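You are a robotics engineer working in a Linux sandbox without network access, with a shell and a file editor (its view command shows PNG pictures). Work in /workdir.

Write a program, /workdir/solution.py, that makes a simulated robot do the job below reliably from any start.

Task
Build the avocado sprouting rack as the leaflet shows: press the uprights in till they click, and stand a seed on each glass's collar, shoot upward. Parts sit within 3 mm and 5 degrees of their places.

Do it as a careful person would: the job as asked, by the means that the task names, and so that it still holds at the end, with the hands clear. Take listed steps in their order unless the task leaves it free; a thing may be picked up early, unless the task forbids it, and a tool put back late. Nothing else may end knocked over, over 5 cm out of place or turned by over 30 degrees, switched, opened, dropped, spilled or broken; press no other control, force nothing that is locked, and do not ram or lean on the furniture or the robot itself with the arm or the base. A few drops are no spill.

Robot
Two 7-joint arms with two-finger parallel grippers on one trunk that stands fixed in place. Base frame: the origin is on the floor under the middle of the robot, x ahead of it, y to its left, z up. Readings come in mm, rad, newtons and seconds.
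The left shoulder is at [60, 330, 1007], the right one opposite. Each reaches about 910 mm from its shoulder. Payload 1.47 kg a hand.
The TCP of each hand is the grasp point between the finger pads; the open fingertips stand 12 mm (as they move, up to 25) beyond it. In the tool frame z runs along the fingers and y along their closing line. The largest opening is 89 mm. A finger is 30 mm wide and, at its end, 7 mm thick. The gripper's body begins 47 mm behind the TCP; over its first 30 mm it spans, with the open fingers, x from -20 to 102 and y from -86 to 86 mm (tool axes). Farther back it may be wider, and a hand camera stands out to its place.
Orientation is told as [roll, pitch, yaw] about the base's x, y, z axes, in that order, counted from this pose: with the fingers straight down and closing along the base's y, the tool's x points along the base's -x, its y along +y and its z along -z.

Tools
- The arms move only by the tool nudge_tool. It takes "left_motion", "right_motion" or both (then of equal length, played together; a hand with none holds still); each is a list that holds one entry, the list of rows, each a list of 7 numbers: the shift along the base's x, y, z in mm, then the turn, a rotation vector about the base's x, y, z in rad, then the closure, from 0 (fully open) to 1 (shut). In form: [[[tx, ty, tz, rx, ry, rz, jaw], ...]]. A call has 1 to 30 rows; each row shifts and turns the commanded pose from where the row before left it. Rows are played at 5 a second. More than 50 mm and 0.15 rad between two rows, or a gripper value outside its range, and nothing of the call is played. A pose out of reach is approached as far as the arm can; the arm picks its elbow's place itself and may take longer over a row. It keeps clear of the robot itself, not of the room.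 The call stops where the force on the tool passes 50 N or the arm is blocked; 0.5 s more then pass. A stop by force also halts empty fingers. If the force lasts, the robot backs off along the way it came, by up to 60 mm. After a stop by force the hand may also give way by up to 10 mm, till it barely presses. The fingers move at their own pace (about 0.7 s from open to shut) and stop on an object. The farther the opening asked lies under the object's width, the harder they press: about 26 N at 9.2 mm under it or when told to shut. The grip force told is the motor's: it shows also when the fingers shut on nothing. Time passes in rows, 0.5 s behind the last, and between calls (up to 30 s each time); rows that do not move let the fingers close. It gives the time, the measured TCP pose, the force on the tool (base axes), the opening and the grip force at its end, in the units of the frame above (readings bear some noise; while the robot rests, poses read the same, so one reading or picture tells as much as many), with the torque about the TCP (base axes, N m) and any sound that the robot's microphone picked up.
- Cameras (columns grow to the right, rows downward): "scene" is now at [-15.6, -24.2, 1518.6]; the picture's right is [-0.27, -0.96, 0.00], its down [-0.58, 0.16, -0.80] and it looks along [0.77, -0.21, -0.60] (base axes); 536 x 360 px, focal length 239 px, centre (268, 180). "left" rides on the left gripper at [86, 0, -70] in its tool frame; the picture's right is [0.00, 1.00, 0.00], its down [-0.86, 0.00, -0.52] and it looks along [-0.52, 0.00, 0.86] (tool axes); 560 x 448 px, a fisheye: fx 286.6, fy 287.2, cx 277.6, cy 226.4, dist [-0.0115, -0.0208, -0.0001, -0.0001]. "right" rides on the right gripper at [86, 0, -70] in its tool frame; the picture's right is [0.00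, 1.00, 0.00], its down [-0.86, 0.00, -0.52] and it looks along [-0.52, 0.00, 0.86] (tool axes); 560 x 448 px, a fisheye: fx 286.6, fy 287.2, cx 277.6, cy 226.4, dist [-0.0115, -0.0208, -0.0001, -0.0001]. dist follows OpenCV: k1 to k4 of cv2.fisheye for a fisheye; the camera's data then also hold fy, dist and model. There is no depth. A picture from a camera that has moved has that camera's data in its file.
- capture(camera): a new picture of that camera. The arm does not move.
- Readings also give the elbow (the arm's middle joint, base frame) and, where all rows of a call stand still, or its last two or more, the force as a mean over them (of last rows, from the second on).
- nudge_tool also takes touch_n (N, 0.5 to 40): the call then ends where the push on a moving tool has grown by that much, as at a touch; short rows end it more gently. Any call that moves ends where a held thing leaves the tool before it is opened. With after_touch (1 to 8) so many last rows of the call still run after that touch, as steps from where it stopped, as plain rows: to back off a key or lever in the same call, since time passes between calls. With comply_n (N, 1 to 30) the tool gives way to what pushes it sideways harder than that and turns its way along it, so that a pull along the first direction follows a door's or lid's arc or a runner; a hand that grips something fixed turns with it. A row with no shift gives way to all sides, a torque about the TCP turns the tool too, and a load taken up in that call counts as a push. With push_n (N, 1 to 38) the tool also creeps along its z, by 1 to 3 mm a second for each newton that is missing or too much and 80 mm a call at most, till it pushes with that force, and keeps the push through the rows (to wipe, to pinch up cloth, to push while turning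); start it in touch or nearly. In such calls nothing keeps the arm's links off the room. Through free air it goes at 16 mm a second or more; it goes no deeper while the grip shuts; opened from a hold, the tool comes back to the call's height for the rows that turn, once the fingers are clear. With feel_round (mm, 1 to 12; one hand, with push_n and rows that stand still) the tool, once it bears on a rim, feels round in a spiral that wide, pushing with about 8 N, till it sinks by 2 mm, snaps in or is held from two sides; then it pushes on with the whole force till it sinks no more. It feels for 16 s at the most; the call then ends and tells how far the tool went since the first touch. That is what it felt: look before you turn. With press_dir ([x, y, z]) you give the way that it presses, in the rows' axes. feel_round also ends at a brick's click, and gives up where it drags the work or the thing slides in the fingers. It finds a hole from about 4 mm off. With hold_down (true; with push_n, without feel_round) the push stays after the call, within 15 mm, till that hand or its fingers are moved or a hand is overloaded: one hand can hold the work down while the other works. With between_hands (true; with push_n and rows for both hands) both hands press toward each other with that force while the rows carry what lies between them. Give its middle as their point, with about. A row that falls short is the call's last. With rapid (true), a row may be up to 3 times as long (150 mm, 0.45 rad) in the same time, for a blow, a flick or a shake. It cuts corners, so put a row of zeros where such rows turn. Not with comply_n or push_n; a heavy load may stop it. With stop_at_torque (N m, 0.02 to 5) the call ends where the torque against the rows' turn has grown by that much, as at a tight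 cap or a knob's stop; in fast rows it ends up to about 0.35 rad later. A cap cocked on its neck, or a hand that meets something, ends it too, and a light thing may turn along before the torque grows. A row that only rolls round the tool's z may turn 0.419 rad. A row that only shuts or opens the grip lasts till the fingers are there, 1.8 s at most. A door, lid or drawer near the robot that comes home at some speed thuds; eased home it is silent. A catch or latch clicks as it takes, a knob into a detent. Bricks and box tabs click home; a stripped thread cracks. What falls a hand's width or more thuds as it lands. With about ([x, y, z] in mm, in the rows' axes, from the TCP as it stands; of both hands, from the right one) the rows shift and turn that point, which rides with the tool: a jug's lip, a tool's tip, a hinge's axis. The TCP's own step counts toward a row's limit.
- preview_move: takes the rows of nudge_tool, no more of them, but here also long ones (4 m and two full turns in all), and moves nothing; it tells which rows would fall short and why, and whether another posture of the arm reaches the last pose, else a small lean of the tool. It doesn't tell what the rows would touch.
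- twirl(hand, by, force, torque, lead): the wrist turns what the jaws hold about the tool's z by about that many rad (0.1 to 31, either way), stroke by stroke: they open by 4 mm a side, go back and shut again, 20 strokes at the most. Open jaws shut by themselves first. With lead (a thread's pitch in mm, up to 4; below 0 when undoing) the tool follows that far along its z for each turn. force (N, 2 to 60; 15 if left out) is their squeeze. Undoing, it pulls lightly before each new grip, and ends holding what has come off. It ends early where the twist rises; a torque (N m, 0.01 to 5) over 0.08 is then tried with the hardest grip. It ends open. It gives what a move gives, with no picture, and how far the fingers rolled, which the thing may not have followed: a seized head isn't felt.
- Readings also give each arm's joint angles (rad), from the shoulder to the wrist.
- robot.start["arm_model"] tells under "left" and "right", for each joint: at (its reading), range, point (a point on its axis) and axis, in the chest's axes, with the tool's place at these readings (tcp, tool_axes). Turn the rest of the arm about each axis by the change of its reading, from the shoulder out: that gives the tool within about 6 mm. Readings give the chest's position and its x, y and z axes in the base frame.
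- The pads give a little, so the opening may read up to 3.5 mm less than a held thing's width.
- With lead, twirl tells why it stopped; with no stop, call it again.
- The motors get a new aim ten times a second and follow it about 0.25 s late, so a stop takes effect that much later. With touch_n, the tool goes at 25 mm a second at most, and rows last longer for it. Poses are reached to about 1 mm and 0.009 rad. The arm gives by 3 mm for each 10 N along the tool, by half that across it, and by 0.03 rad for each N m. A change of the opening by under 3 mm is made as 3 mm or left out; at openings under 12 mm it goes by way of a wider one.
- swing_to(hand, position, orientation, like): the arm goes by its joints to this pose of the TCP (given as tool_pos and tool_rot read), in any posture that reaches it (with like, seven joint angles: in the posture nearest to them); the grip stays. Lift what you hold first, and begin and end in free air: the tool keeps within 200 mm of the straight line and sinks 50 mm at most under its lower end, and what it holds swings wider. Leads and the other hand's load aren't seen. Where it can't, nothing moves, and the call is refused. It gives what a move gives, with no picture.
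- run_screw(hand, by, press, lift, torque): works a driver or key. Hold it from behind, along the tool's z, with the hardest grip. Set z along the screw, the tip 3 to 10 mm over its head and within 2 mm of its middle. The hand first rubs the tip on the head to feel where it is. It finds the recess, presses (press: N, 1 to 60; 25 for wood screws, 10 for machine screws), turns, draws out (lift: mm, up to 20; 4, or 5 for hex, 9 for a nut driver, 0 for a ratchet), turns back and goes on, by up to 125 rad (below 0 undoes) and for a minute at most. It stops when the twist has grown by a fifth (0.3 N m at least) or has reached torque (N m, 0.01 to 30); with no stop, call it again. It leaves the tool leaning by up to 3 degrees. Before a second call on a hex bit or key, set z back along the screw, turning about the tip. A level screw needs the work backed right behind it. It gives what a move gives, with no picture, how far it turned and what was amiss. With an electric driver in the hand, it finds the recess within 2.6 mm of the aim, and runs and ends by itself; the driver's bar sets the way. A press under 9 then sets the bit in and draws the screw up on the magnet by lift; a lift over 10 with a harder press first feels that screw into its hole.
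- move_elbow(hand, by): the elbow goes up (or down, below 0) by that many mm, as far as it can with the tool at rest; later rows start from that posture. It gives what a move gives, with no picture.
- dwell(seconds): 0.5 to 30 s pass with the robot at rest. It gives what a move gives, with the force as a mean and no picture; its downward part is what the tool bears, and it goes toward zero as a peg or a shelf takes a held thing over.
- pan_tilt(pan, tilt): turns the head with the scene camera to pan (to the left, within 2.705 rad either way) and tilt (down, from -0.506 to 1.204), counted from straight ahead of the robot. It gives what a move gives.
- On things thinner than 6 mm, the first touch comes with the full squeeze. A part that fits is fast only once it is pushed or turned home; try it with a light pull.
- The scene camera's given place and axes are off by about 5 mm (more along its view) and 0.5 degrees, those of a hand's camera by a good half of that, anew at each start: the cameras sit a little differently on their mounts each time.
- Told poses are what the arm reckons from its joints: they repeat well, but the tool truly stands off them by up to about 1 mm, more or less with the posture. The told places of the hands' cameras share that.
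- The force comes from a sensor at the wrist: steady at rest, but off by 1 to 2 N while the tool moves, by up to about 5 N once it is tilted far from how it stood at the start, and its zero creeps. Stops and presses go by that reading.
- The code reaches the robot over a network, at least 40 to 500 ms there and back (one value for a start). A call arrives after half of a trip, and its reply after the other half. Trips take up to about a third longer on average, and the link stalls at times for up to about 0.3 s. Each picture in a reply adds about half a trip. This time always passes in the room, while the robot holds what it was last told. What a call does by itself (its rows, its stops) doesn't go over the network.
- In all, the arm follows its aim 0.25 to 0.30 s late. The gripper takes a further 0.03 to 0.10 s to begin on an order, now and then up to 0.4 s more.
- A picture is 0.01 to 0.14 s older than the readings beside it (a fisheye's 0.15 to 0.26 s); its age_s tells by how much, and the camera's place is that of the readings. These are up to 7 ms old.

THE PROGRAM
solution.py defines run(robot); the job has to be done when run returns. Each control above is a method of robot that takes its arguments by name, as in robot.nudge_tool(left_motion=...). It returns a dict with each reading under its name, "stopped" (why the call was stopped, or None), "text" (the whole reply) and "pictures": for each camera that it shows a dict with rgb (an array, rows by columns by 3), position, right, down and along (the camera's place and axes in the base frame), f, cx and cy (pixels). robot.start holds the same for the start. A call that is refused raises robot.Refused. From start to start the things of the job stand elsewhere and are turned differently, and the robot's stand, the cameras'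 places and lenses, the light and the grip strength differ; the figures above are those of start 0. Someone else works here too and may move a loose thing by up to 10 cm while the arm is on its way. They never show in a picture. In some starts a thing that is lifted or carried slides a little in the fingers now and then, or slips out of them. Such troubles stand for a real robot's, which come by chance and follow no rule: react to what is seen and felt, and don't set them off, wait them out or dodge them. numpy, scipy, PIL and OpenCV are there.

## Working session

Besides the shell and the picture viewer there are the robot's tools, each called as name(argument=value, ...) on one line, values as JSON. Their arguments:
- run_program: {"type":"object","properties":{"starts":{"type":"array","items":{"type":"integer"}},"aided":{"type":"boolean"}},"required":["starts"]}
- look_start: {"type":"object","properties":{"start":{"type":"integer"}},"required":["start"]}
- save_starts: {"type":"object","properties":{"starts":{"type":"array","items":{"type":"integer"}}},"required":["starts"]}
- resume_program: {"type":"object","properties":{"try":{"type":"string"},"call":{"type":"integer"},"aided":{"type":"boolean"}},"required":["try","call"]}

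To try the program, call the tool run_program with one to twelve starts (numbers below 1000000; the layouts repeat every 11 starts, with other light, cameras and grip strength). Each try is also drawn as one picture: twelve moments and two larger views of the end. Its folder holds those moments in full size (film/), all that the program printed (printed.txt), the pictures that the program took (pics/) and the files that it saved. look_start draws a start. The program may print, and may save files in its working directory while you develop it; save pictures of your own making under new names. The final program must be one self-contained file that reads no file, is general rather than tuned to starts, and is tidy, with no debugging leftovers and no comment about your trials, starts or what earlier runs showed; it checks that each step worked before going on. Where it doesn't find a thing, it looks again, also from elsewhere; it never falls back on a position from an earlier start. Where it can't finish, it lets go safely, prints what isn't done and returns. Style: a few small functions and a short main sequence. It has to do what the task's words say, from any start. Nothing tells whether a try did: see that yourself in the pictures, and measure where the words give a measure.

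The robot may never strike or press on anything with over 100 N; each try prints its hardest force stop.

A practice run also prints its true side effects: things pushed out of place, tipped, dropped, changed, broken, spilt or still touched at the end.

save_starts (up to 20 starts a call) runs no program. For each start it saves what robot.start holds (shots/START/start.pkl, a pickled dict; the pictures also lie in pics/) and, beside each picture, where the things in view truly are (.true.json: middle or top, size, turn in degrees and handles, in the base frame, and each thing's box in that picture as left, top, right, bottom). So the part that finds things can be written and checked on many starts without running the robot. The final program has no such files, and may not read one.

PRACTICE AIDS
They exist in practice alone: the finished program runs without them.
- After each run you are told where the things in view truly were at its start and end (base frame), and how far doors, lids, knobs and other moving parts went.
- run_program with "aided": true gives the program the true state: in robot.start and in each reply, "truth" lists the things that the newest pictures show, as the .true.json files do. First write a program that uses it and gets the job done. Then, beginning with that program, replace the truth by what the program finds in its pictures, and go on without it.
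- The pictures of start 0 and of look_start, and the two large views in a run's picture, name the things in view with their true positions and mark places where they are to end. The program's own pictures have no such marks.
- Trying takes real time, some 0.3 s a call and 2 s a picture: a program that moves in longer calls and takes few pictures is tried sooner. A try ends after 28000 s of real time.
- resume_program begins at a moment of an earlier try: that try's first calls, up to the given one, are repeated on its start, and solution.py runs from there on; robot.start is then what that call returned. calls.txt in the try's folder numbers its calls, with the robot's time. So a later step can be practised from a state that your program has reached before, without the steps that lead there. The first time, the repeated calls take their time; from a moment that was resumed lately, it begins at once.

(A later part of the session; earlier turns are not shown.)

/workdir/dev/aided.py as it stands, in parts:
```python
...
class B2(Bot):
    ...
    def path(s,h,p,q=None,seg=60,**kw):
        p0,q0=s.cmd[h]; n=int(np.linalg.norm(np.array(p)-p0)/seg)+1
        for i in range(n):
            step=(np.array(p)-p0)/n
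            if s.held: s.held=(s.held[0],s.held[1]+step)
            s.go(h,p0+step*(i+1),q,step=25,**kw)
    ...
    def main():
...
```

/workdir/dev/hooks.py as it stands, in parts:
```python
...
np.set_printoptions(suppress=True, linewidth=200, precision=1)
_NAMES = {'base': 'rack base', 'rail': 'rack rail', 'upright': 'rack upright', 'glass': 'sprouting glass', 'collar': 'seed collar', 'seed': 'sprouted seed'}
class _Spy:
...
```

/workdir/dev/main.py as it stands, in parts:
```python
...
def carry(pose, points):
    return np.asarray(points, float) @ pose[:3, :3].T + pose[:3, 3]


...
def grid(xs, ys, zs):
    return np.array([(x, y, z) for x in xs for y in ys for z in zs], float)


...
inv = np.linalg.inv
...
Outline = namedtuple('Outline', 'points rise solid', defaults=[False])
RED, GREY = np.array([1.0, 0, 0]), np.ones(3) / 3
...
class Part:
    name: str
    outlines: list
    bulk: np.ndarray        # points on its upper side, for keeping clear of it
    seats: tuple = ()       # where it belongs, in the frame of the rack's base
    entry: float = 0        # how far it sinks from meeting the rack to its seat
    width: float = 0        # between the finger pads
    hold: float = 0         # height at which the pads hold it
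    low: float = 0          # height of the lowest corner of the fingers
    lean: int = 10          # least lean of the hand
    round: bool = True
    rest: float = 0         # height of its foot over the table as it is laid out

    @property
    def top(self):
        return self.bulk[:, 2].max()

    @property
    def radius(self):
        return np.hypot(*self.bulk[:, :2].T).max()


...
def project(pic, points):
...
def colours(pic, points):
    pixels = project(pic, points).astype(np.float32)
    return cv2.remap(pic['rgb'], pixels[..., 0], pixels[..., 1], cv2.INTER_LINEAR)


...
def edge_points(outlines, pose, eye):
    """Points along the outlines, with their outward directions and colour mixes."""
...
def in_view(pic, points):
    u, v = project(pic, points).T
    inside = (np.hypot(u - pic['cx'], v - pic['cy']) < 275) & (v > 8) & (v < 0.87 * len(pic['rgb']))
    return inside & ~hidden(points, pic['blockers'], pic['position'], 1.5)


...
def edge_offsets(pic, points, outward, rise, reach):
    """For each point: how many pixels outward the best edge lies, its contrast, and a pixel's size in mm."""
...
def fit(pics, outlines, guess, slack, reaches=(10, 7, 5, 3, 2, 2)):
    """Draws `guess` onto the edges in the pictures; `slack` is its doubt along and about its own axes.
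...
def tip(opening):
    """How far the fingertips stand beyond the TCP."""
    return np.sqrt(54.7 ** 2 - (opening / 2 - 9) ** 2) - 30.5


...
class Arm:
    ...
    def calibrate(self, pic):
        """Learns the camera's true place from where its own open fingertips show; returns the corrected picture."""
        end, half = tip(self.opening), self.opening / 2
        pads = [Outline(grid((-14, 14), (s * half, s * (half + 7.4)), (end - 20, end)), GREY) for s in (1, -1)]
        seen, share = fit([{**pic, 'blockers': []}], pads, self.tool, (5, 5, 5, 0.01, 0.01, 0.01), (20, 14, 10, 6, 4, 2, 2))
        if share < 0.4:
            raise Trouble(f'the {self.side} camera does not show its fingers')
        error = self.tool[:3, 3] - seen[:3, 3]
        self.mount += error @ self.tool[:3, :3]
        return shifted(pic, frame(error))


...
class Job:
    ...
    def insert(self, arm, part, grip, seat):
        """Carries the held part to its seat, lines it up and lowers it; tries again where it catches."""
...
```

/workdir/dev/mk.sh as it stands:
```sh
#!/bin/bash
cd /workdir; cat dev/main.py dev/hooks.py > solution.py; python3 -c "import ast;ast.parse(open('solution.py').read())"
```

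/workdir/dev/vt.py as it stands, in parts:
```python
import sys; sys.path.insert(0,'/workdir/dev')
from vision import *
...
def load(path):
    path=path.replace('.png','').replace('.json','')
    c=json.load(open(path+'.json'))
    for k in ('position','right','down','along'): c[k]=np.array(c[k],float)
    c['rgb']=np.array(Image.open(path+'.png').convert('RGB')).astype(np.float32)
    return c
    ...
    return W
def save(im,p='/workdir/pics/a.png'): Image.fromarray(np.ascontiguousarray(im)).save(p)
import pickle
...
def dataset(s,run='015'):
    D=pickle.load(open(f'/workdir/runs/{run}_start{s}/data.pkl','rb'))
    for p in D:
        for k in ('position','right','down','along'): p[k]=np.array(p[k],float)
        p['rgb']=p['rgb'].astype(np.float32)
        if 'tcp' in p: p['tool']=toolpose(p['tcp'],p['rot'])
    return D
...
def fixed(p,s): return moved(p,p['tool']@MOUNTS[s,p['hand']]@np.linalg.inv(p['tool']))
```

```bash
cd /workdir && grep -vE "^  \.|^    fit" runs/017_start1/log.txt | cut -c1-200 | head -90; ls runs/017_start1 | head; ls start0 start0/pics; ls shots 2>/dev/null | head -30
```

```text
BEARINGS left [ 1.3  3.  -0.3] [705.  -76.  752.3] [ 0.   0.  93.3] err [ 0.   1.  -1.7] tilt 0.0/0 true [705.0, -77.0, 764.0] yaw -87.0
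BEARINGS right [-1.3  0.4  2.2] [704.2 -75.7 751.5] [ 0.   0.  93.3] err [-0.8  1.3 -2.5] tilt 0.0/0 true [705.0, -77.0, 764.0] yaw -87.0
SURVEY upright [array([585.3, 229.7, 756.9]), array([589. , 165.8, 757.1])]
SURVEY rail [array([595.4, -82.3, 751.7])]
SURVEY glass [array([682.2, 243.7, 750.4]), array([762.6, 248.3, 750.3]), array([767.4, 167.7, 750.2]), array([687.3, 163. , 751.9])]
SURVEY collar [array([ 612.8, -401.3,  752.3]), array([ 608. , -316.9,  752.3]), array([ 689.4, -312.1,  751.7]), array([ 694.3, -396.7,  752.1])]
SURVEY seed [array([ 762.9, -307.8,  750.6]), array([ 835.1, -373.7,  750.4]), array([ 831. , -303.8,  750.5]), array([ 767. , -377.4,  750.6])]
=== upright seat [-150.    0.    8.] call 23
PLAN right lean 10 take [589.  165.8 757.1] 4 put 3
PICK upright err [-3.5 -0.4 -4.8] tilt 0.0/0 true [590.0, 165.0, 801.0] yaw -86.0
MEASURE upright err [-1.  -0.3 -1.1] tilt 0.4/1 true [715.0, -224.0, 836.0] yaw -87.0 | slid [1.8 0.1 3.7] [-0.  -0.2  0.1] | base err [-2.5  0.8 -1.8] 
MEASURE upright err [ -1.2  -0.8 -11.4] tilt 0.5/0 true [712.0, -225.0, 825.0] yaw -87.0 | slid [ -0.4   0.2 -10.2] [ 0.1 -0.2  0.1] | base err [-2.4  0.7 -1.4] 
SEATED upright 0.99 [-1.1 -0.3 -2.5] [ 0.3 -0.6  0. ] err [-1.9 -0.2 -2.5] tilt 0.2/0 true [713.0, -226.0, 803.0] yaw -87.0
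=== upright seat [150.   0.   8.] call 53
PLAN left lean 10 take [585.3 229.7 756.9] 2 put 3
PICK upright err [-2.1  0.1 -3.5] tilt 0.0/0 true [586.0, 229.0, 801.0] yaw -87.0
MEASURE upright err [1.  0.2 1. ] tilt 2.2/1 true [696.0, 73.0, 836.0] yaw -87.0 | slid [3.4 0.2 3.9] [0.1 2.4 0.2] | base err [-0.5  0.5 -1.2] 
MEASURE upright err [  1.6   0.8 -10.8] tilt 1.0/2 true [695.0, 73.0, 824.0] yaw -87.0 | slid [  0.5   0.2 -12. ] [-0.  -1.4  0.1] | base err [-0.5  0.7 -1.1] 
SEATED upright 0.75 [-0.9  0.4 -0.8] [ 0.5 -0.1  0.1] err [-0.2  0.4 -1.5] tilt 0.1/0 true [696.0, 73.0, 803.0] yaw -87.0
=== rail seat [ 0.  0. 70.] call 84
PLAN right lean 2 take [595.4 -82.3 751.7] 93 put 93
PICK rail err [-1.3 -2.2 -2.2] tilt 0.0/0 true [594.0, -83.0, 760.0] yaw -87.0
MEASURE rail err [-2.4 -1.8 -1.9] tilt 0.3/0 true [621.0, -79.0, 870.0] yaw -87.0 | slid [0.6 1.4 0.3] [ 0.1  0.2 -0. ] | base err [-2.7 -1.2 -2.8] 
MEASURE rail err [-1.6 -2.1 -2.1] tilt 0.2/0 true [703.0, -76.0, 860.0] yaw -87.0 | slid [-0.3 -0.3  0.2] [-0.   0.3 -0. ] | base err [-2.7 -1.2 -2.8] 
SEATED rail 0.46 [ 2.3 -0.4  6.4] [ 0.6 -1.8  0. ] err [-2.7 -2.3 -2.8] tilt 0.0/0 true [704.0, -76.0, 830.0] yaw -87.0
=== glass seat [-105.    0.    7.] call 102
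PLAN right lean 28 take [687.3 163.  751.9] 40 put -17
PICK glass err [-1.8 -0.5 -2.5] tilt 0.0/1 true [687.0, 163.0, 806.0] yaw -87.0
MEASURE glass err [-0.1  0.2 -3. ] tilt 0.9/1 true [709.0, -185.0, 908.0] yaw -143.0 | slid [ 1.1 -0.2 -0.4] [ 0.  -0.7 -0. ] | base err [-0.4  1.3 -2. ] 
MEASURE glass err [-0.3 -0.1 -3.3] tilt 0.4/1 true [710.0, -181.0, 901.0] yaw -143.0 | slid [-0.7 -0.3 -0.4] [-0.3 -0.4  0. ] | base err [-0.7  1.4 -2. ] 
SEATED glass 0.99 [-13.6   0.5  -1.2] [0.5 6.9 0. ] err [-0.7  0.5 -2.3] tilt 0.5/0 true [710.0, -181.0, 813.0] yaw -143.0
=== glass seat [-35.   0.   7.] call 120
PLAN left lean 24 take [682.2 243.7 750.4] -10 put -37
PICK glass err [-1.  -0.2 -1.4] tilt 0.0/1 true [683.0, 243.0, 806.0] yaw -87.0
MEASURE glass err [-0.6  1.  -2.8] tilt 2.4/1 true [706.0, -111.0, 908.0] yaw -114.0 | slid [-1.5  0.5 -1.2] [-0.2 -2.2 -0. ] | base err [-0.5  1.8 -2.7] 
MEASURE glass err [-0.1  1.1 -3.3] tilt 1.2/2 true [706.0, -111.0, 900.0] yaw -114.0 | slid [-0.4  0.3 -0.2] [ 0.2 -1.4  0. ] | base err [-0.5  2.  -1.4] 
MEASURE glass err [ 0.2  0.4 -4. ] tilt 2.1/4 true [705.0, -110.0, 899.0] yaw -114.0 | slid [-1.1 -0.4 -1.5] [-0.1 -2.3 -0. ] | base err [-0.9  1.8 -1.3] 
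MEASURE glass err [-0.6  1.  -1.3] tilt 5.1/6 true [704.0, -109.0, 900.0] yaw -114.0 | slid [2.6 0.5 2.4] [-0.2  5.3  0. ] | base err [-0.4  2.5 -1.2] 
SEATED glass 0.41 [-0.3 -0.7  0.9] [-0.4 -0.1  0. ] err [-0.6  1.5 -1.2] tilt 0.2/0 true [706.0, -111.0, 813.0] yaw -113.0
=== glass seat [35.  0.  7.] call 148
PLAN left lean 20 take [767.4 167.7 750.2] -10 put -37
PICK glass err [-1.2  0.6 -1.9] tilt 0.0/0 true [767.0, 167.0, 806.0] yaw -87.0
MEASURE glass err [-5.6  2.1 -4.6] tilt 2.0/0 true [703.0, -41.0, 908.0] yaw -113.0 | slid [-2.9 -0.8 -2.8] [-0.8  2.1  0.1] | base err [-0.2  2.1 -1.7] 
MEASURE glass err [-3.7  2.1 -4. ] tilt 0.2/2 true [706.0, -43.0, 903.0] yaw -114.0 | slid [0.4 0.6 1. ] [-0.  -0.3 -0. ] | base err [-0.1  1.6 -1.5] 
MEASURE glass err [-3.9  2.4 -3.9] tilt 0.9/2 true [705.0, -43.0, 900.0] yaw -114.0 | slid [ 0.6 -0.3 -0.2] [-0.3  0.5  0. ] | base err [-0.5  1.7 -1.8] 
MEASURE glass err [-3.5  2.3 -3.6] tilt 0.6/3 true [705.0, -43.0, 900.0] yaw -114.0 | slid [-0.3  0.2  0.1] [ 0.1 -0.5  0. ] | base err [-0.   1.1 -2.1] 
MEASURE glass err [-3.6  1.7 -4.1] tilt 0.5/2 true [706.0, -43.0, 900.0] yaw -114.0 | slid [0.2 0.1 0.1] [0.  0.2 0. ] | base err [-0.2  1.5 -1.6] 
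MEASURE glass err [-4.3  2.  -4.2] tilt 0.4/2 true [705.0, -42.0, 900.0] yaw -114.0 | slid [-0.1 -0.1 -0.1] [-0.1  0.2  0. ] | base err [-0.1  1.6 -1.6] 
MEASURE glass err [-4.1  2.1 -4.1] tilt 1.4/2 true [707.0, -42.0, 900.0] yaw -114.0 | slid [-0.3  0.1 -0.9] [-0.  -1.4 -0. ] | base err [-0.2  1.9 -1.9] 
MEASURE glass err [-5.2  2.7 -4.4] tilt 1.5/1 true [705.0, -43.0, 900.0] yaw -114.0 | slid [-0.4 -0.3  0.4] [-0.2  1.1  0. ] | base err [-0.3  1.7 -0.7] 
MEASURE glass err [-4.4  1.7 -5.6] tilt 1.0/2 true [708.0, -42.0, 902.0] yaw -114.0 | slid [ 0.   0.1 -0.8] [-0.  -1.2  0. ] | base err [-0.2  1.8 -1. ] 
MEASURE glass err [-5.6  2.5 -5. ] tilt 2.1/1 true [704.0, -42.0, 903.0] yaw -113.0 | slid [ 0.  -0.1  0.1] [-0.1  2.1  0. ] | base err [-0.3  2.5 -1.9] 
MEASURE glass err [-3.6  1.7 -3.8] tilt 0.3/2 true [706.0, -43.0, 901.0] yaw -113.0 | slid [1.  0.  1.5] [ 0.2 -0.3  0. ] | base err [ 0.1  1.1 -2.3] 
PRINT Looking again: the glass does not go into its place.
SURVEY glass [array([762.8, 248.1, 750.3])]
=== glass seat [35.  0.  7.] call 235
PLAN left lean 20 take [762.8 248.1 750.3] -10 put -37
PICK glass err [-1.5  0.6 -1.5] tilt 0.0/0 true [763.0, 247.0, 806.0] yaw -87.0
MEASURE glass err [ 0.6 -1.1  0.8] tilt 1.1/3 true [707.0, -40.0, 928.0] yaw -115.0 | slid [1.6 0.2 2.3] [-0.1  2.8  0. ] | base err [ 0.5  1.2 -2. ] 
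MEASURE glass err [ -6.2   4.8 -35. ] tilt 5.9/2 true [700.0, -44.0, 929.0] yaw -119.0 | slid [-5.   0.1 -4.6] [ 0.2  6.  -0. ] | base err [-0.3  0.7 -2.2] 
MEASURE glass err [ -7.2   5.7 -46. ] tilt 6.0/1 true [706.0, -43.0, 936.0] yaw -118.0 | slid [-0.8 -0.1 -5.4] [-0.1  5.9 -0. ] | base err [-0.1  0.6 -1.8] 
MEASURE glass err [  2.4  -2.  -45.8] tilt 4.5/5 true [706.0, -43.0, 943.0] yaw -119.0 | slid [ 3.4 -0.1  1.4] [-0.1 -4.9 -0. ] | base err [ 0.2 -0.9 -2.6] 
MEASURE glass err [ -0.2   0.3 -40.8] tilt 0.2/1 true [704.0, -43.0, 942.0] yaw -119.0 | slid [0.1 0.4 4.9] [0.  0.1 0. ] | base err [ 0.1  0.3 -2.5] 
SEATED glass 0.95 [-6.8  7.4  0.7] [3.8 4.3 0. ] err [-2.6 -0.1 -2.3] tilt 0.8/0 true [704.0, -42.0, 813.0] yaw -119.0
=== glass seat [105.   0.   7.] call 267
PRINT Looking again: no loose glass was found.
SURVEY glass []
=== glass seat [105.   0.   7.] call 299
PRINT Looking again: no loose glass was found.
SURVEY glass []
=== glass seat [105.   0.   7.] call 331
PRINT Looking again: no loose glass was found.
SURVEY glass []
=== glass seat [105.   0.   7.] call 363
PRINT Looking again: no loose glass was found.
SURVEY glass []
=== glass seat [105.   0.   7.] call 395
PRINT Looking again: no loose glass was found.
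SURVEY glass []
=== glass seat [105.   0.   7.] call 427
PRINT Looking again: no loose glass was found.
SURVEY glass []
PRINT Not done: 1 x glass, 4 x collar, 4 x seed (a glass could not be put in place).
calls.txt
film
film.png
fits.pkl
log.txt
pics
printed.txt
solution.py
start0:
pics

start0/pics:
000_left.json
000_left.png
000_right.json
000_right.png
000_scene.json
000_scene.png
0
1
10
2
3
4
5
6
7
8
9
```

View /workdir/start0/pics/000_scene.png

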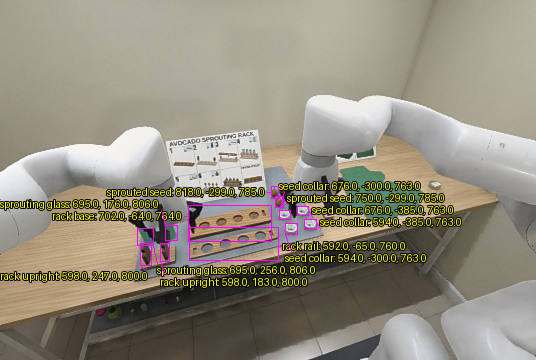

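View /workdir/runs/017_start1/film.png

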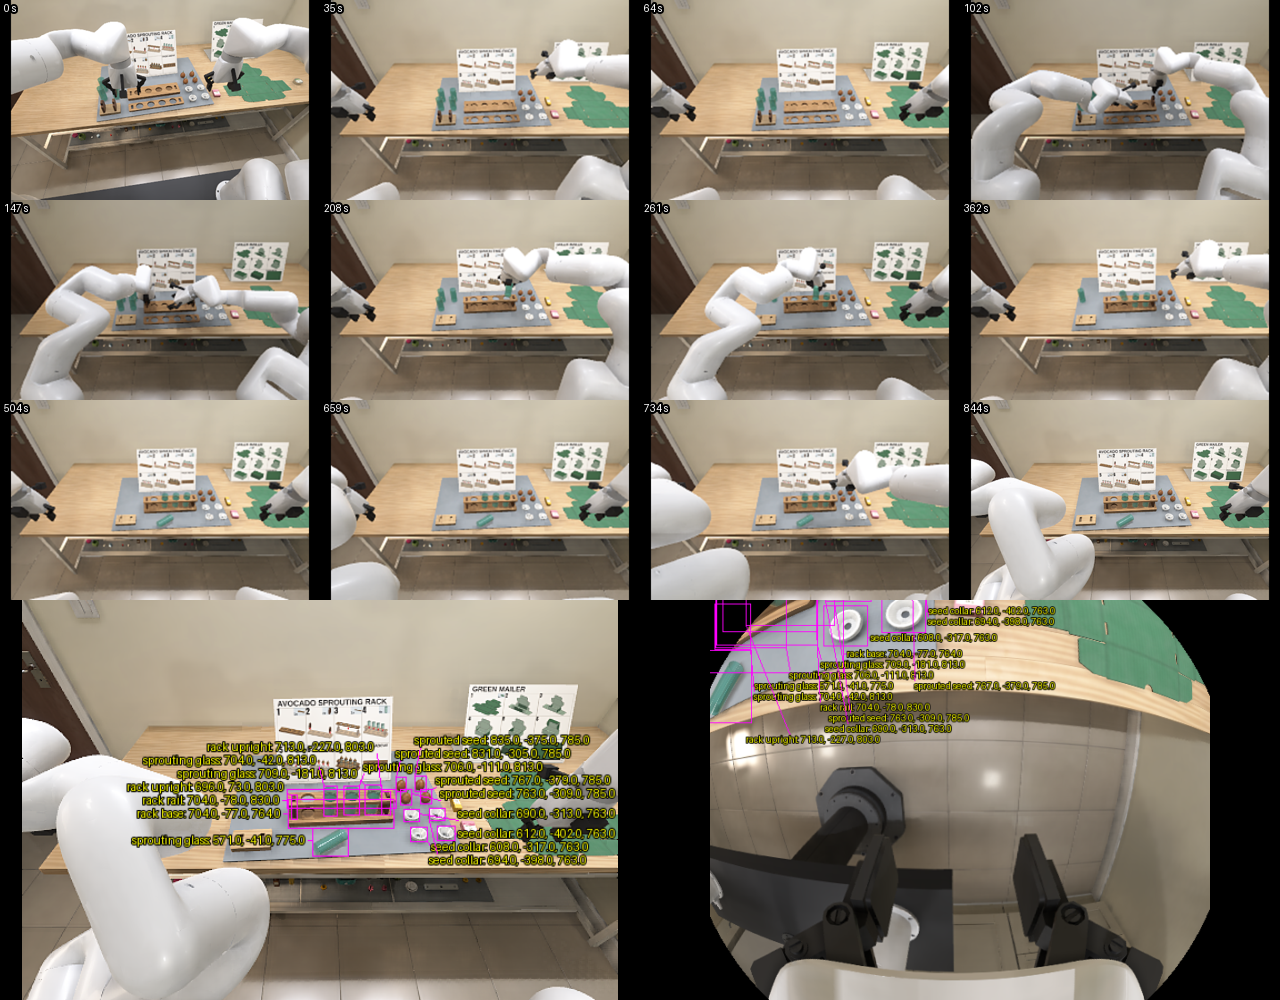

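```bash
cd /workdir && ls runs/017_start1/pics | head -100 | tr '\n' ' '; grep -E "fit#|===" runs/017_start1/log.txt | cut -c1-140 | head -100
```

```text
000_left.json 000_left.png 000_right.json 000_right.png 000_scene.json 000_scene.png 005_scene.json 005_scene.png 009_left.json 009_left.png 016_right.json 016_right.png 019_right.json 019_right.png 027_left.json 027_left.png 031_left.json 031_left.png 038_right.json 038_right.png 042_right.json 042_right.png 049_right.json 049_right.png 050_left.json 050_left.png 052_right.json 052_right.png 053_left.json 053_left.png 069_right.json 069_right.png 076_left.json 076_left.png 079_left.json 079_left.png 086_left.json 086_left.png 087_right.json 087_right.png 089_left.json 089_left.png 090_right.json 090_right.png 106_left.json 106_left.png 113_right.json 113_right.png 116_right.json 116_right.png 119_right.json 119_right.png 122_right.json 122_right.png 127_right.json 127_right.png 131_right.json 131_right.png 134_right.json 134_right.png 138_right.json 138_right.png 140_right.json 140_right.png 148_right.json 148_right.png 154_left.json 154_left.png 157_left.json 157_left.png 160_left.json 160_left.png 162_left.json 162_left.png 167_left.json 167_left.png 171_left.json 171_left.png 179_left.json 179_left.png 183_left.json 183_left.png 186_left.json 186_left.png 189_left.json 189_left.png 191_left.json 191_left.png 196_left.json 196_left.png 200_left.json 200_left.png 204_left.json 204_left.png 209_left.json 209_left.png 213_left.json 213_left.png 217_left.json 217_left.png     fit#0 calibrate pics [7] share 0.57 moved [-1.3 -3.   0.3] [ 0. -0. -0.]
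    fit#1 calibrate pics [12] share 0.58 moved [ 1.3 -0.4 -2.2] [ 0. -0. -0.]
=== upright seat [-150.    0.    8.] call 23
    fit#2 pick pics [28] share 0.87 moved [-2.  -0.6 -1.4] [ 0.  -0.   0.1]
    fit#3 pick pics [31] share 0.68 moved [-0.6 -0.5  0. ] [0.  0.  0.2]
    fit#4 fit_base pics [36] share 0.96 moved [-0.4  1.7  0.8] [ 0.  -0.2  0. ]
    fit#5 fit_base pics [37] share 0.94 moved [ 0.4 -2.1  0. ] [0.  0.1 0.1]
    fit#6 measure pics [36, 37] share 0.67 moved [1.8 0.1 3.7] [-0.  -0.2  0.1]
    fit#7 measure pics [36, 37] share 0.67 moved [1.8 0.1 9.6] [-0.  -0.2  0.1]
    fit#8 measure pics [36, 37] share 0.39 moved [ 2.2  0.2 -9.2] [ 0.1 -2.3  0. ]
    fit#9 measure pics [36, 37] share 0.67 moved [2.7 0.1 9.4] [-0.   5.7  0.1]
    fit#10 fit_base pics [39] share 0.95 moved [-0.2 -0.   0.4] [ 0.  -0.1 -0. ]
    fit#11 fit_base pics [40] share 0.94 moved [ 0.6 -2.  -0.3] [0.  0.1 0.1]
    fit#12 measure pics [39, 40] share 0.51 moved [ -0.4   0.2 -10.2] [ 0.1 -0.2  0.1]
    fit#13 measure pics [39, 40] share 0.51 moved [-0.3  0.2 -4.3] [ 0.1 -0.2  0.1]
    fit#14 measure pics [39, 40] share 0.51 moved [ 0.1  0.2 -4.3] [ 0.1 -6.   0.1]
    fit#15 measure pics [39, 40] share 0.51 moved [-0.8  0.2 -4.2] [0.1 5.7 0.1]
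    fit#16 fit_base pics [53] share 0.95 moved [ 0.8 -0.1 -0.4] [-0.  -0.1  0.1]
    fit#17 check_seated pics [53] share 0.99 moved [-1.1 -0.3 -2.5] [ 0.3 -0.6  0. ]
=== upright seat [150.   0.   8.] call 53
    fit#18 pick pics [58] share 0.93 moved [-0.8 -0.2 -0.2] [0.  0.  0.6]
    fit#19 pick pics [61] share 0.77 moved [-0.6 -0.3  0.2] [0.  0.  0.2]
    fit#20 fit_base pics [66] share 0.97 moved [-0.3 -2.   0.2] [-0.1  0.1  0. ]
    fit#21 fit_base pics [67] share 0.94 moved [ 1.1  1.7 -1.7] [ 0.  -0.1  0.2]
    fit#22 measure pics [66, 67] share 0.54 moved [3.4 0.2 3.9] [0.1 2.4 0.2]
    fit#23 measure pics [66, 67] share 0.40 moved [  2.    0.1 -11.3] [-0.   8.6  0.1]
    fit#24 measure pics [66, 67] share 0.46 moved [  1.6   0.1 -12.8] [0.  0.5 0.1]
    fit#25 measure pics [66, 67] share 0.53 moved [4.3 0.2 9.4] [0.1 8.2 0.1]
    fit#26 fit_base pics [69] share 0.96 moved [0.2 0.  0.1] [-0.1  0.1  0. ]
    fit#27 fit_base pics [70] share 0.94 moved [ 0.9  1.7 -1.7] [ 0.1 -0.1  0.1]
    fit#28 measure pics [69, 70] share 0.47 moved [  0.5   0.2 -12. ] [-0.  -1.4  0.1]
    fit#29 measure pics [69, 70] share 0.47 moved [ 0.6  0.2 -6.1] [ 0.  -1.5  0.1]
    fit#30 measure pics [69, 70] share 0.47 moved [ 1.2  0.2 -6. ] [-0.  -7.1  0.1]
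    fit#31 measure pics [69, 70] share 0.47 moved [-0.1  0.2 -6.2] [0.  4.2 0.1]
    fit#32 fit_base pics [84] share 0.94 moved [ 0.2  0.6 -0.2] [ 0. -0.  0.]
    fit#33 check_seated pics [84] share 0.75 moved [-0.9  0.4 -0.8] [ 0.5 -0.1  0.1]
=== rail seat [ 0.  0. 70.] call 84
    fit#34 pick pics [89] share 0.99 moved [-2.5  2.9  0.3] [ 0.   0.2 -0.2]
    fit#35 pick pics [92] share 0.97 moved [-0.2  0.  -0.1] [ 0.   0.2 -0. ]
    fit#36 fit_base pics [95] share 0.91 moved [-1.7  3.3 -1.8] [0.1 0.  0.1]
    fit#37 measure pics [95] share 0.52 moved [0.6 1.4 0.3] [ 0.1  0.2 -0. ]
    fit#38 measure pics [95] share 0.52 moved [0.5 1.4 6.2] [ 0.1  0.3 -0. ]
    fit#39 measure pics [95] share 0.52 moved [-0.1  1.4  6.3] [ 0.1 -5.7 -0. ]
    fit#40 measure pics [95] share 0.52 moved [1.2 1.4 6.2] [ 0.1  6.2 -0. ]
    fit#41 fit_base pics [97] share 0.00 moved [-0. -0.  0.] [ 0.  0. -0.]
    fit#42 measure pics [97] share 0.58 moved [-0.3 -0.3  0.2] [-0.   0.3 -0. ]
    fit#43 measure pics [97] share 0.58 moved [-0.3 -0.3  6.2] [ 0.   0.3 -0. ]
    fit#44 measure pics [97] share 0.58 moved [-1.  -0.3  6.1] [ 0.  -5.7 -0. ]
    fit#45 measure pics [97] share 0.58 moved [ 0.3 -0.3  6.2] [ 0.   6.3 -0. ]
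    fit#46 fit_base pics [102] share 0.90 moved [ 0.   0.1 -0.6] [-0.  -0.  -0.1]
    fit#47 check_seated pics [102] share 0.46 moved [ 2.3 -0.4  6.4] [ 0.6 -1.8  0. ]
=== glass seat [-105.    0.    7.] call 102
    fit#48 pick pics [105] share 0.76 moved [-1.8  1.2 -0.6] [ 0.2 -0.   0. ]
    fit#49 pick pics [108] share 0.91 moved [-0.1 -0.2  0.2] [ 0.1 -0.1  0. ]
    fit#50 fit_base pics [111] share 0.82 moved [ 2.5 -2.4  0.9] [-0.4 -0.   0.1]
    fit#51 measure pics [111] share 0.94 moved [ 1.1 -0.2 -0.4] [ 0.  -0.7 -0. ]
    fit#52 measure pics [111] share 0.94 moved [ 1.1 -0.2  5.5] [-0.  -0.8 -0. ]
    fit#53 measure pics [111] share 0.94 moved [ 0.5 -0.2  5.6] [-0.  -6.7 -0. ]
    fit#54 measure pics [111] share 0.94 moved [ 1.7 -0.2  5.4] [ 0.   5.2 -0. ]
    fit#55 fit_base pics [113] share 0.83 moved [ 0.1  0.2 -0.1] [-0.1 -0.1  0. ]
    fit#56 measure pics [113] share 0.92 moved [-0.7 -0.3 -0.4] [-0.3 -0.4  0. ]
    fit#57 measure pics [113] share 0.92 moved [-0.7 -0.3  5.5] [-0.2 -0.4  0. ]
    fit#58 measure pics [113] share 0.92 moved [-1.3 -0.3  5.4] [-0.2 -6.4 -0. ]
    fit#59 measure pics [113] share 0.91 moved [-0.2 -0.3  5.5] [-0.2  5.6  0. ]
    fit#60 fit_base pics [120] share 0.80 moved [ 0.5 -0.1 -0.1] [ 0.1 -0.   0. ]
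    fit#61 check_seated pics [120] share 0.99 moved [-13.6   0.5  -1.2] [0.5 6.9 0. ]
=== glass seat [-35.   0.   7.] call 120
    fit#62 pick pics [125] share 0.98 moved [-0.  -0.5  1.8] [ 0.1 -0.1  0. ]
    fit#63 pick pics [128] share 0.94 moved [-0.1 -0.5  0.5] [ 0.1 -0.1  0. ]
    fit#64 fit_base pics [131] share 0.93 moved [ 0.4 -0.3 -0.7] [-0.2 -0.  -0.1]
    fit#65 measure pics [131] share 0.95 moved [-1.5  0.5 -1.2] [-0.2 -2.2 -0. ]
    fit#66 measure pics [131] share 0.92 moved [-1.6  0.5  4.6] [-0.2 -2.3 -0. ]
    fit#67 measure pics [131] share 0.52 moved [-1.3 -1.2  5.1] [-0.7  0.3 -0. ]
    fit#68 measure pics [131] share 0.91 moved [-1.2  0.5  4.7] [-0.2  3.6  0. ]
    fit#69 fit_base pics [133] share 0.93 moved [0.2 0.  1.3] [0.2 0.1 0. ]
    fit#70 measure pics [133] share 0.76 moved [-0.4  0.3 -0.2] [ 0.2 -1.4  0. ]
    fit#71 measure pics [133] share 0.74 moved [-0.6  0.3  5.6] [ 0.2 -1.5  0. ]
    fit#72 measure pics [133] share 0.74 moved [-1.1  0.3  5.6] [ 0.2 -7.4  0. ]
    fit#73 measure pics [133] share 0.74 moved [-0.1  0.2  5.5] [ 0.2  4.4 -0. ]
    fit#74 fit_base pics [137] share 0.85 moved [-0.2  0.4  0.1] [ 0.2  0.1 -0.1]
    fit#75 measure pics [137] share 0.58 moved [-1.1 -0.4 -1.5] [-0.1 -2.3 -0. ]
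    fit#76 measure pics [137] share 0.57 moved [-1.5 -0.4  4. ] [-0.1 -2.6 -0. ]
    fit#77 measure pics [137] share 0.58 moved [-1.7 -0.4  4.2] [-0.1 -8.4 -0. ]
    fit#78 measure pics [137] share 0.57 moved [-1.3 -0.4  3.9] [-0.1  3.3  0. ]
    fit#79 fit_base pics [141] share 0.85 moved [ 0.7 -0.5  0.1] [0.1 0.  0.1]
    fit#80 measure pics [141] share 0.55 moved [-2.2  0.5 -2.2] [-0.1 -3.4 -0. ]
    fit#81 measure pics [141] share 0.57 moved [-2.6  0.4  3.4] [-0.1 -3.6 -0. ]
    fit#82 measure pics [141] share 0.78 moved [1.7 0.5 8.6] [-0.2 -0.7 -0. ]
    fit#83 measure pics [141] share 0.57 moved [-2.4  0.4  3.6] [-0.1  2.4  0. ]
    fit#84 fit_base pics [148] share 0.74 moved [-1.2  0.1 -0.4] [ 0.2 -0.1  0.1]
    fit#85 check_seated pics [148] share 0.41 moved [-0.3 -0.7  0.9] [-0.4 -0.1  0. ]
=== glass seat [35.  0.  7.] call 148
    fit#86 pick pics [151] share 0.99 moved [-1.1 -0.3  2.1] [ 0.1 -0.1  0. ]
    fit#87 pick pics [154] share 1.00 moved [-0.4 -0.1 -0.1] [ 0.1 -0.   0. ]
    fit#88 fit_base pics [157] share 0.91 moved [-0.4 -0.2 -0.4] [ 0.2 -0.   0.1]
    fit#89 measure pics [157] share 0.75 moved [-2.9 -0.8 -2.8] [-0.8  2.1  0.1]
    fit#90 measure pics [157] share 0.76 moved [-3.  -0.8  3. ] [-0.8  2.   0.1]
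    fit#91 measure pics [157] share 0.76 moved [-3.3 -0.8  2.7] [-0.8 -4.  -0.1]
    fit#92 measure pics [157] share 0.67 moved [-5.1  0.1  1.9] [0.1 1.3 0. ]
    fit#93 fit_base pics [159] share 0.87 moved [-0.4 -0.1  0.1] [ 0.1 -0.1  0. ]
```

```bash
cd /workdir && head -30 runs/017_start1/calls.txt | cut -c1-150; cat runs/017_start1/pics/009_left.json; python3 - <<'E'
import pickle
F=pickle.load(open('/workdir/runs/017_start1/fits.pkl','rb'))
print(F[51]['truth'][:6])
print(F[51]['pics'][0].keys())
E
```

```text
1 3.2 s swing_to
2 6.7 s swing_to
3 8.0 s pan_tilt
4 8.2 s capture
5 12.0 s nudge_tool
6 17.0 s nudge_tool
7 17.2 s capture
8 18.9 s nudge_tool
9 24.0 s nudge_tool
10 25.4 s nudge_tool
11 29.8 s nudge_tool
12 30.0 s capture
13 31.6 s nudge_tool
14 34.6 s nudge_tool
15 34.8 s capture
16 39.7 s nudge_tool
17 43.3 s nudge_tool
18 44.7 s nudge_tool
19 48.6 s nudge_tool
20 48.9 s capture
21 53.5 s nudge_tool
22 55.8 s nudge_tool
23 56.1 s capture
24 59.6 s nudge_tool
25 64.3 s nudge_tool
26 65.7 s nudge_tool
27 71.8 s nudge_tool
28 72.0 s capture
29 73.5 s nudge_tool
30 76.8 s nudge_tool
{"position": [734.0, -20.5, 1113.8], "right": [0.0573, -0.9983, 0.0058], "down": [-0.9983, -0.0573, 0.0035], "along": [-0.0031, -0.006, -1.0], "f": 286.6, "cx": 277.6, "cy": 226.4, "fy": 287.2, "dist": [-0.0115, -0.0208, -0.0001, -0.0001], "model": "fisheye", "age_s": 0.24}[{'name': 'rack base', 'centre': [704.0, -77.0, 764.0], 'size': [344.0, 96.0, 20.0], 'yaw': -87.0, 'tilt': 0, 'foot_top_z': [754.0, 774.0]}, {'name': 'sprouting glass', 'centre': [709.0, -185.0, 908.0], 'size': [42.0, 42.0, 104.0], 'yaw': -143.0, 'tilt': 1, 'foot_top_z': [856.0, 960.0]}, {'name': 'sprouting glass', 'centre': [683.0, 242.0, 806.0], 'size': [42.0, 42.0, 104.0], 'yaw': -87.0, 'tilt': 0, 'foot_top_z':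 [754.0, 858.0]}, {'name': 'sprouting glass', 'centre': [767.0, 167.0, 806.0], 'size': [42.0, 42.0, 104.0], 'yaw': -87.0, 'tilt': 0, 'foot_top_z': [754.0, 858.0]}, {'name': 'sprouting glass', 'centre': [763.0, 247.0, 806.0], 'size': [42.0, 42.0, 104.0], 'yaw': -87.0, 'tilt': 0, 'foot_top_z': [754.0, 858.0]}, {'name': 'rack rail', 'centre': [704.0, -76.0, 830.0], 'size': [344.0, 58.0, 12.0], 'yaw': -87.0, 'tilt': 0, 'foot_top_z': [824.0, 836.0]}]
dict_keys(['position', 'right', 'down', 'along', 'f', 'cx', 'cy', 'fy', 'dist', 'model', 'age_s', 'call', 'cam', 'blockers'])
```

```bash
cd /workdir && cat > dev/rp.py <<'E'
import sys, glob, pickle, json, importlib
sys.path.insert(0,'/workdir/dev')
from main import *
import main as M
from PIL import Image
np.set_printoptions(suppress=True,linewidth=200,precision=1)
NAMES = {'base': 'rack base', 'rail': 'rack rail', 'upright': 'rack upright', 'glass': 'sprouting glass', 'collar': 'seed collar', 'seed': 'sprouted seed'}
def picfiles(run):
    calls=[int(l.split()[0]) for l in open(f'{run}/calls.txt') if l.strip().endswith('capture')]
    files=sorted([f for f in glob.glob(f'{run}/pics/*.png') if '/000_' not in f], key=lambda f:int(f.split('/')[-1].split('_')[0]))
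    return dict(zip(calls[-len(files):],files))
class Run:
    def __init__(s,run):
        s.run=glob.glob(f'/workdir/runs/{run}*')[0]; s.files=picfiles(s.run); s.fits=pickle.load(open(s.run+'/fits.pkl','rb'))
    def pic(s,p): return {**p,'rgb':np.array(Image.open(s.files[p['call']]).convert('RGB')).astype(np.float32)}
    def pics(s,i): return [s.pic(p) for p in s.fits[i]['pics']]
def desc(T): return f"{T[:3,3]} {Rotation.from_matrix(T[:3,:3]).as_rotvec(degrees=True)}"
def draw(pic,outlines,pose,s=2,crop=None,extra=(),gain=1):
    im=cv2.resize(np.clip(255*(pic['rgb']/255)**(1/gain),0,255).astype(np.uint8),None,fx=s,fy=s,interpolation=cv2.INTER_CUBIC)
    def dot(a,c): cv2.circle(im,tuple(np.round((a+0.5)*s-0.5).astype(int)),0 if s<3 else 1,c,-1)
    if outlines:
        pts,out,rise=edge_points(outlines,pose,pic['position']); sh=in_view(pic,pts)
        off,peak,_=edge_offsets(pic,pts,out,rise,2)
        for a,v,o,p in zip(project(pic,pts),sh,off,peak):
            dot(a,(80,80,255) if not v else (0,255,0) if abs(o)<1 and p>0.035 else (255,0,0))
    for P in extra:
        for a in project(pic,P): dot(a,(255,255,0))
    if crop is not None: im=im[crop[1]*s:crop[3]*s,crop[0]*s:crop[2]*s]
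    return im[::-1,::-1]
def stack(ims,cols=1):
    w=max(i.shape[1] for i in ims);h=max(i.shape[0] for i in ims)
    W=np.zeros((h*((len(ims)+cols-1)//cols),w*cols,3),np.uint8)
    for k,i in enumerate(ims):
        if i.ndim==2: i=np.dstack([i]*3)
        W[(k//cols)*h:(k//cols)*h+i.shape[0],(k%cols)*w:(k%cols)*w+i.shape[1]]=i
    return W
def save(im,p='/workdir/pics/a.png'): Image.fromarray(np.ascontiguousarray(im)).save(p)
def plane(c,T,o,u,v,ur,vr,s=4,grid=10,gain=1):
    U=np.arange(ur[0],ur[1],1/s); V=np.arange(vr[0],vr[1],1/s)
    P=carry(T,np.array(o,float)+U[None,:,None]*np.array(u,float)+V[:,None,None]*np.array(v,float))
    im=np.clip(255*(colours(c,P)/255)**(1/gain),0,255).astype(np.uint8)
    if grid:
        for a in range(int(np.ceil(ur[0]/grid))*grid,int(ur[1]),grid):
            x=int(round((a-ur[0])*s)); im[::4,min(x,im.shape[1]-1)]=(255,0,0) if a==0 else (0,255,255)
            if a%(2*grid)==0: cv2.putText(im,str(a),(x+1,10),0,0.35,(255,255,0),1)
        for a in range(int(np.ceil(vr[0]/grid))*grid,int(vr[1]),grid):
            y=int(round((a-vr[0])*s)); im[min(y,im.shape[0]-1),::4]=(255,0,0) if a==0 else (0,255,255)
            if a%(2*grid)==0: cv2.putText(im,str(a),(1,y-1),0,0.35,(255,255,0),1)
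    return im
def OL(f): return [Outline(*o) for o in f['outlines']]
E
python3 - <<'E'
import sys; sys.path.insert(0,'/workdir/dev')
from rp import *
R=Run('017')
ims=[]
for i in (0,1):
    f=R.fits[i]; ims.append(draw(R.pics(i)[0],OL(f),f['result'][0],4,(130,230,430,400),gain=1.8))
save(stack(ims,1))
E
```

```text
(no output)
```

View /workdir/pics/a.png

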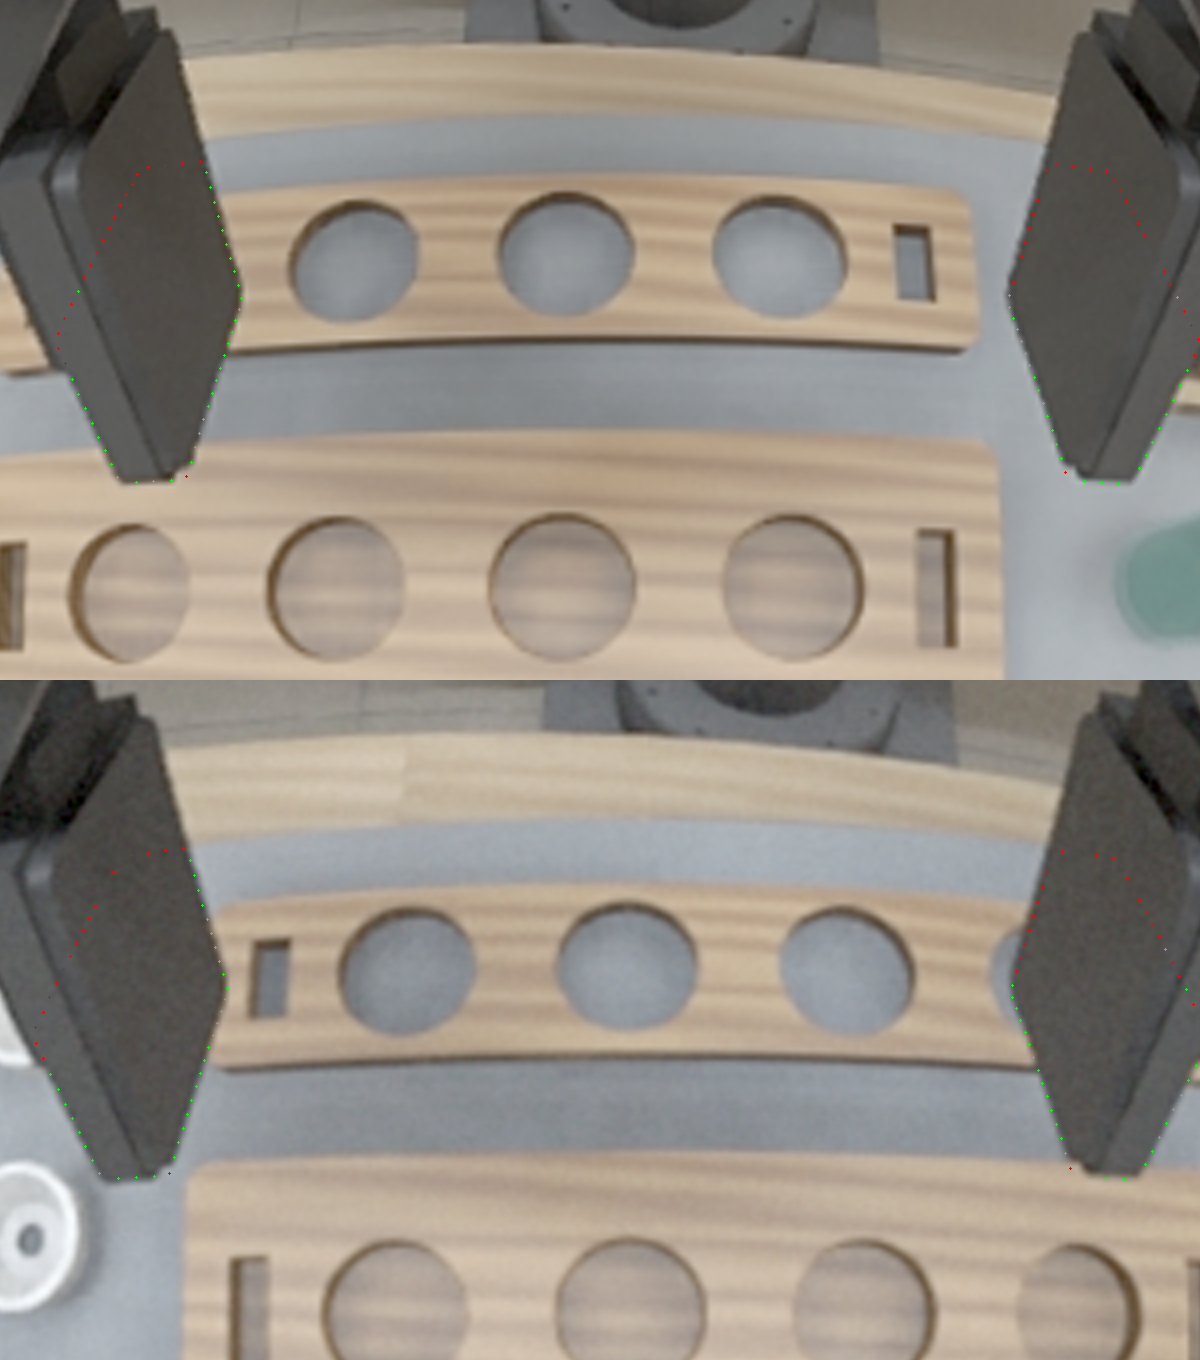

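```bash
cd /workdir && cat > /tmp/cal.py <<'E'
import sys; sys.path.insert(0,'/workdir/dev')
import vt
from rp import *
np.set_printoptions(precision=2)
DS={s:vt.dataset(s) for s in range(11,21)}
print([(p.get('tag'),p.get('hand'),p.get('width')) for p in DS[11]])
def test(x0,x1,dt,th=7.4,verbose=False,tags=('survey','top88')):
    E=[];S=[]
    for s,D in DS.items():
        for p in D:
            if p.get('tag') in tags:
                w=p['width']; end=tip(w)+dt; half=w/2
                pads=[Outline(grid((x0,x1),(k*half,k*(half+th)),(end-20,end)),GREY) for k in (1,-1)]
                q={**vt.fixed(p,s),'blockers':[]}
                seen,share=fit([q],pads,p['tool'],(5,5,5,.01,.01,.01),(20,14,10,6,4,2,2))
                e=(inv(p['tool'])@seen)[:3,3]; E.append(e); S.append(share)
                if verbose: print(s,p['hand'],p['tag'],e,round(share,2))
    E=np.array(E); print(x0,x1,dt,th,'mean',E.mean(0),'sd',E.std(0),'share',np.mean(S).round(2),min(S).round(2))
test(-14,14,0,verbose=True)
for a in [(-14,14,-1.2),(-15,15,-1.2),(-15,15,0),(-15,15,-2),(-14.5,14.5,-1.2),(-13.5,13.5,-1.2)]: test(*a)
E
python3 /tmp/cal.py
```

```text
[('scene', 'scene', None), ('survey', 'left', 88.8), ('top88', 'left', 88.8), ('top45', 'left', 44.9), ('top14', 'left', 14.0), ('az', 'left', 62.0), ('slot', 'left', 34.8), ('slothigh', 'left', 34.8), ('parts', 'left', 60.1), ('survey', 'right', 88.8), ('top88', 'right', 88.8), ('top45', 'right', 44.9), ('top14', 'right', 13.7), ('az', 'right', 62.0), ('slot', 'right', 35.2), ('slothigh', 'right', 35.2), ('parts', 'right', 60.1)]
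11 left survey [ 1.32  0.39 -1.04] 0.59
11 left top88 [ 1.39  0.35 -1.21] 0.64
11 right survey [ 1.44 -0.5  -1.85] 0.56
11 right top88 [ 1.7  -0.54 -1.8 ] 0.54
12 left survey [ 1.59 -0.73 -0.08] 0.64
12 left top88 [ 1.68 -0.54  0.01] 0.62
12 right survey [ 2.05  0.99 -1.08] 0.48
12 right top88 [ 2.14  0.78 -1.19] 0.55
13 left survey [ 0.93  0.36 -1.16] 0.61
13 left top88 [ 1.41  0.23 -0.91] 0.58
13 right survey [ 1.99  1.66 -1.96] 0.62
13 right top88 [ 1.89  1.92 -2.08] 0.63
14 left survey [ 0.57  0.25 -1.55] 0.65
14 left top88 [ 0.68  0.23 -1.51] 0.65
14 right survey [ 1.28 -0.76 -1.48] 0.68
14 right top88 [ 1.49 -0.14 -1.83] 0.67
15 left survey [ 1.47  0.24 -1.71] 0.61
15 left top88 [ 1.36 -0.04 -1.38] 0.6
15 right survey [ 2.05 -0.24 -1.94] 0.6
15 right top88 [ 1.8  -0.12 -1.91] 0.57
16 left survey [ 1.01  0.97 -1.4 ] 0.63
16 left top88 [ 0.73  0.56 -1.3 ] 0.64
16 right survey [ 1.81  0.42 -1.99] 0.55
16 right top88 [ 1.91  0.27 -2.34] 0.57
17 left survey [ 1.55  0.88 -1.7 ] 0.64
17 left top88 [ 1.68  1.   -1.28] 0.64
17 right survey [ 1.51  0.08 -1.33] 0.58
17 right top88 [ 1.35 -0.   -1.26] 0.58
18 left survey [ 1.63 -0.43 -0.73] 0.6
18 left top88 [ 1.57 -0.61 -0.79] 0.59
18 right survey [ 2.66  0.12 -2.17] 0.49
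18 right top88 [ 2.84 -0.1  -2.34] 0.51
19 left survey [ 1.22  0.88 -1.59] 0.62
19 left top88 [ 1.7   0.88 -1.53] 0.66
19 right survey [ 1.83  1.46 -0.68] 0.57
19 right top88 [ 1.79  1.24 -0.52] 0.57
20 left survey [ 1.09  0.93 -1.62] 0.62
20 left top88 [ 1.21  0.75 -1.62] 0.59
20 right survey [ 1.44  0.59 -1.11] 0.49
20 right top88 [ 1.46  0.67 -0.87] 0.54
-14 14 0 7.4 mean [ 1.55  0.36 -1.4 ] sd [0.46 0.65 0.54] share 0.59 0.48
-14 14 -1.2 7.4 mean [ 1.56  0.36 -0.2 ] sd [0.46 0.65 0.54] share 0.59 0.48
-15 15 -1.2 7.4 mean [ 0.81  0.35 -0.24] sd [0.45 0.64 0.55] share 0.63 0.51
-15 15 0 7.4 mean [ 0.81  0.35 -1.44] sd [0.45 0.64 0.55] share 0.63 0.51
-15 15 -2 7.4 mean [0.81 0.35 0.56] sd [0.45 0.64 0.55] share 0.63 0.51
-14.5 14.5 -1.2 7.4 mean [ 1.13  0.34 -0.21] sd [0.42 0.65 0.54] share 0.66 0.62
-13.5 13.5 -1.2 7.4 mean [ 2.1   0.35 -0.2 ] sd [0.46 0.65 0.54] share 0.49 0.45
```

```bash
cd /workdir && python3 - <<'E'
import re
s=open('dev/main.py').read()
s=s.replace("- 30.5\n","- 29.7\n")
s=s.replace("""        end, half = tip(self.opening), self.opening / 2
        pads = [Outline(grid((-14, 14),""","""        end, half = tip(self.opening) - 2.2, self.opening / 2
        pads = [Outline(grid((-13.4, 15.6),""")
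open('dev/main.py','w').write(s)
E
python3 - <<'E'
import sys; sys.path.insert(0,'/workdir/dev')
from rp import *
R=Run('017')
ims=[]
idx=[i for i,f in enumerate(R.fits) if f['who']=='measure' and f['part']=='glass'][::4]
print(idx)
for i in [51,56,65,80,89,94]:
    f=R.fits[i]; ims.append(draw(R.pics(i)[0],OL(f),f['result'][0],2,(170,130,390,400),gain=1.3))
save(stack(ims,3))
E
```

```text
[51, 56, 65, 70, 75, 80, 89, 94, 99, 104, 109, 114, 119, 124, 129, 134, 139, 146, 151, 156, 161, 166]
```

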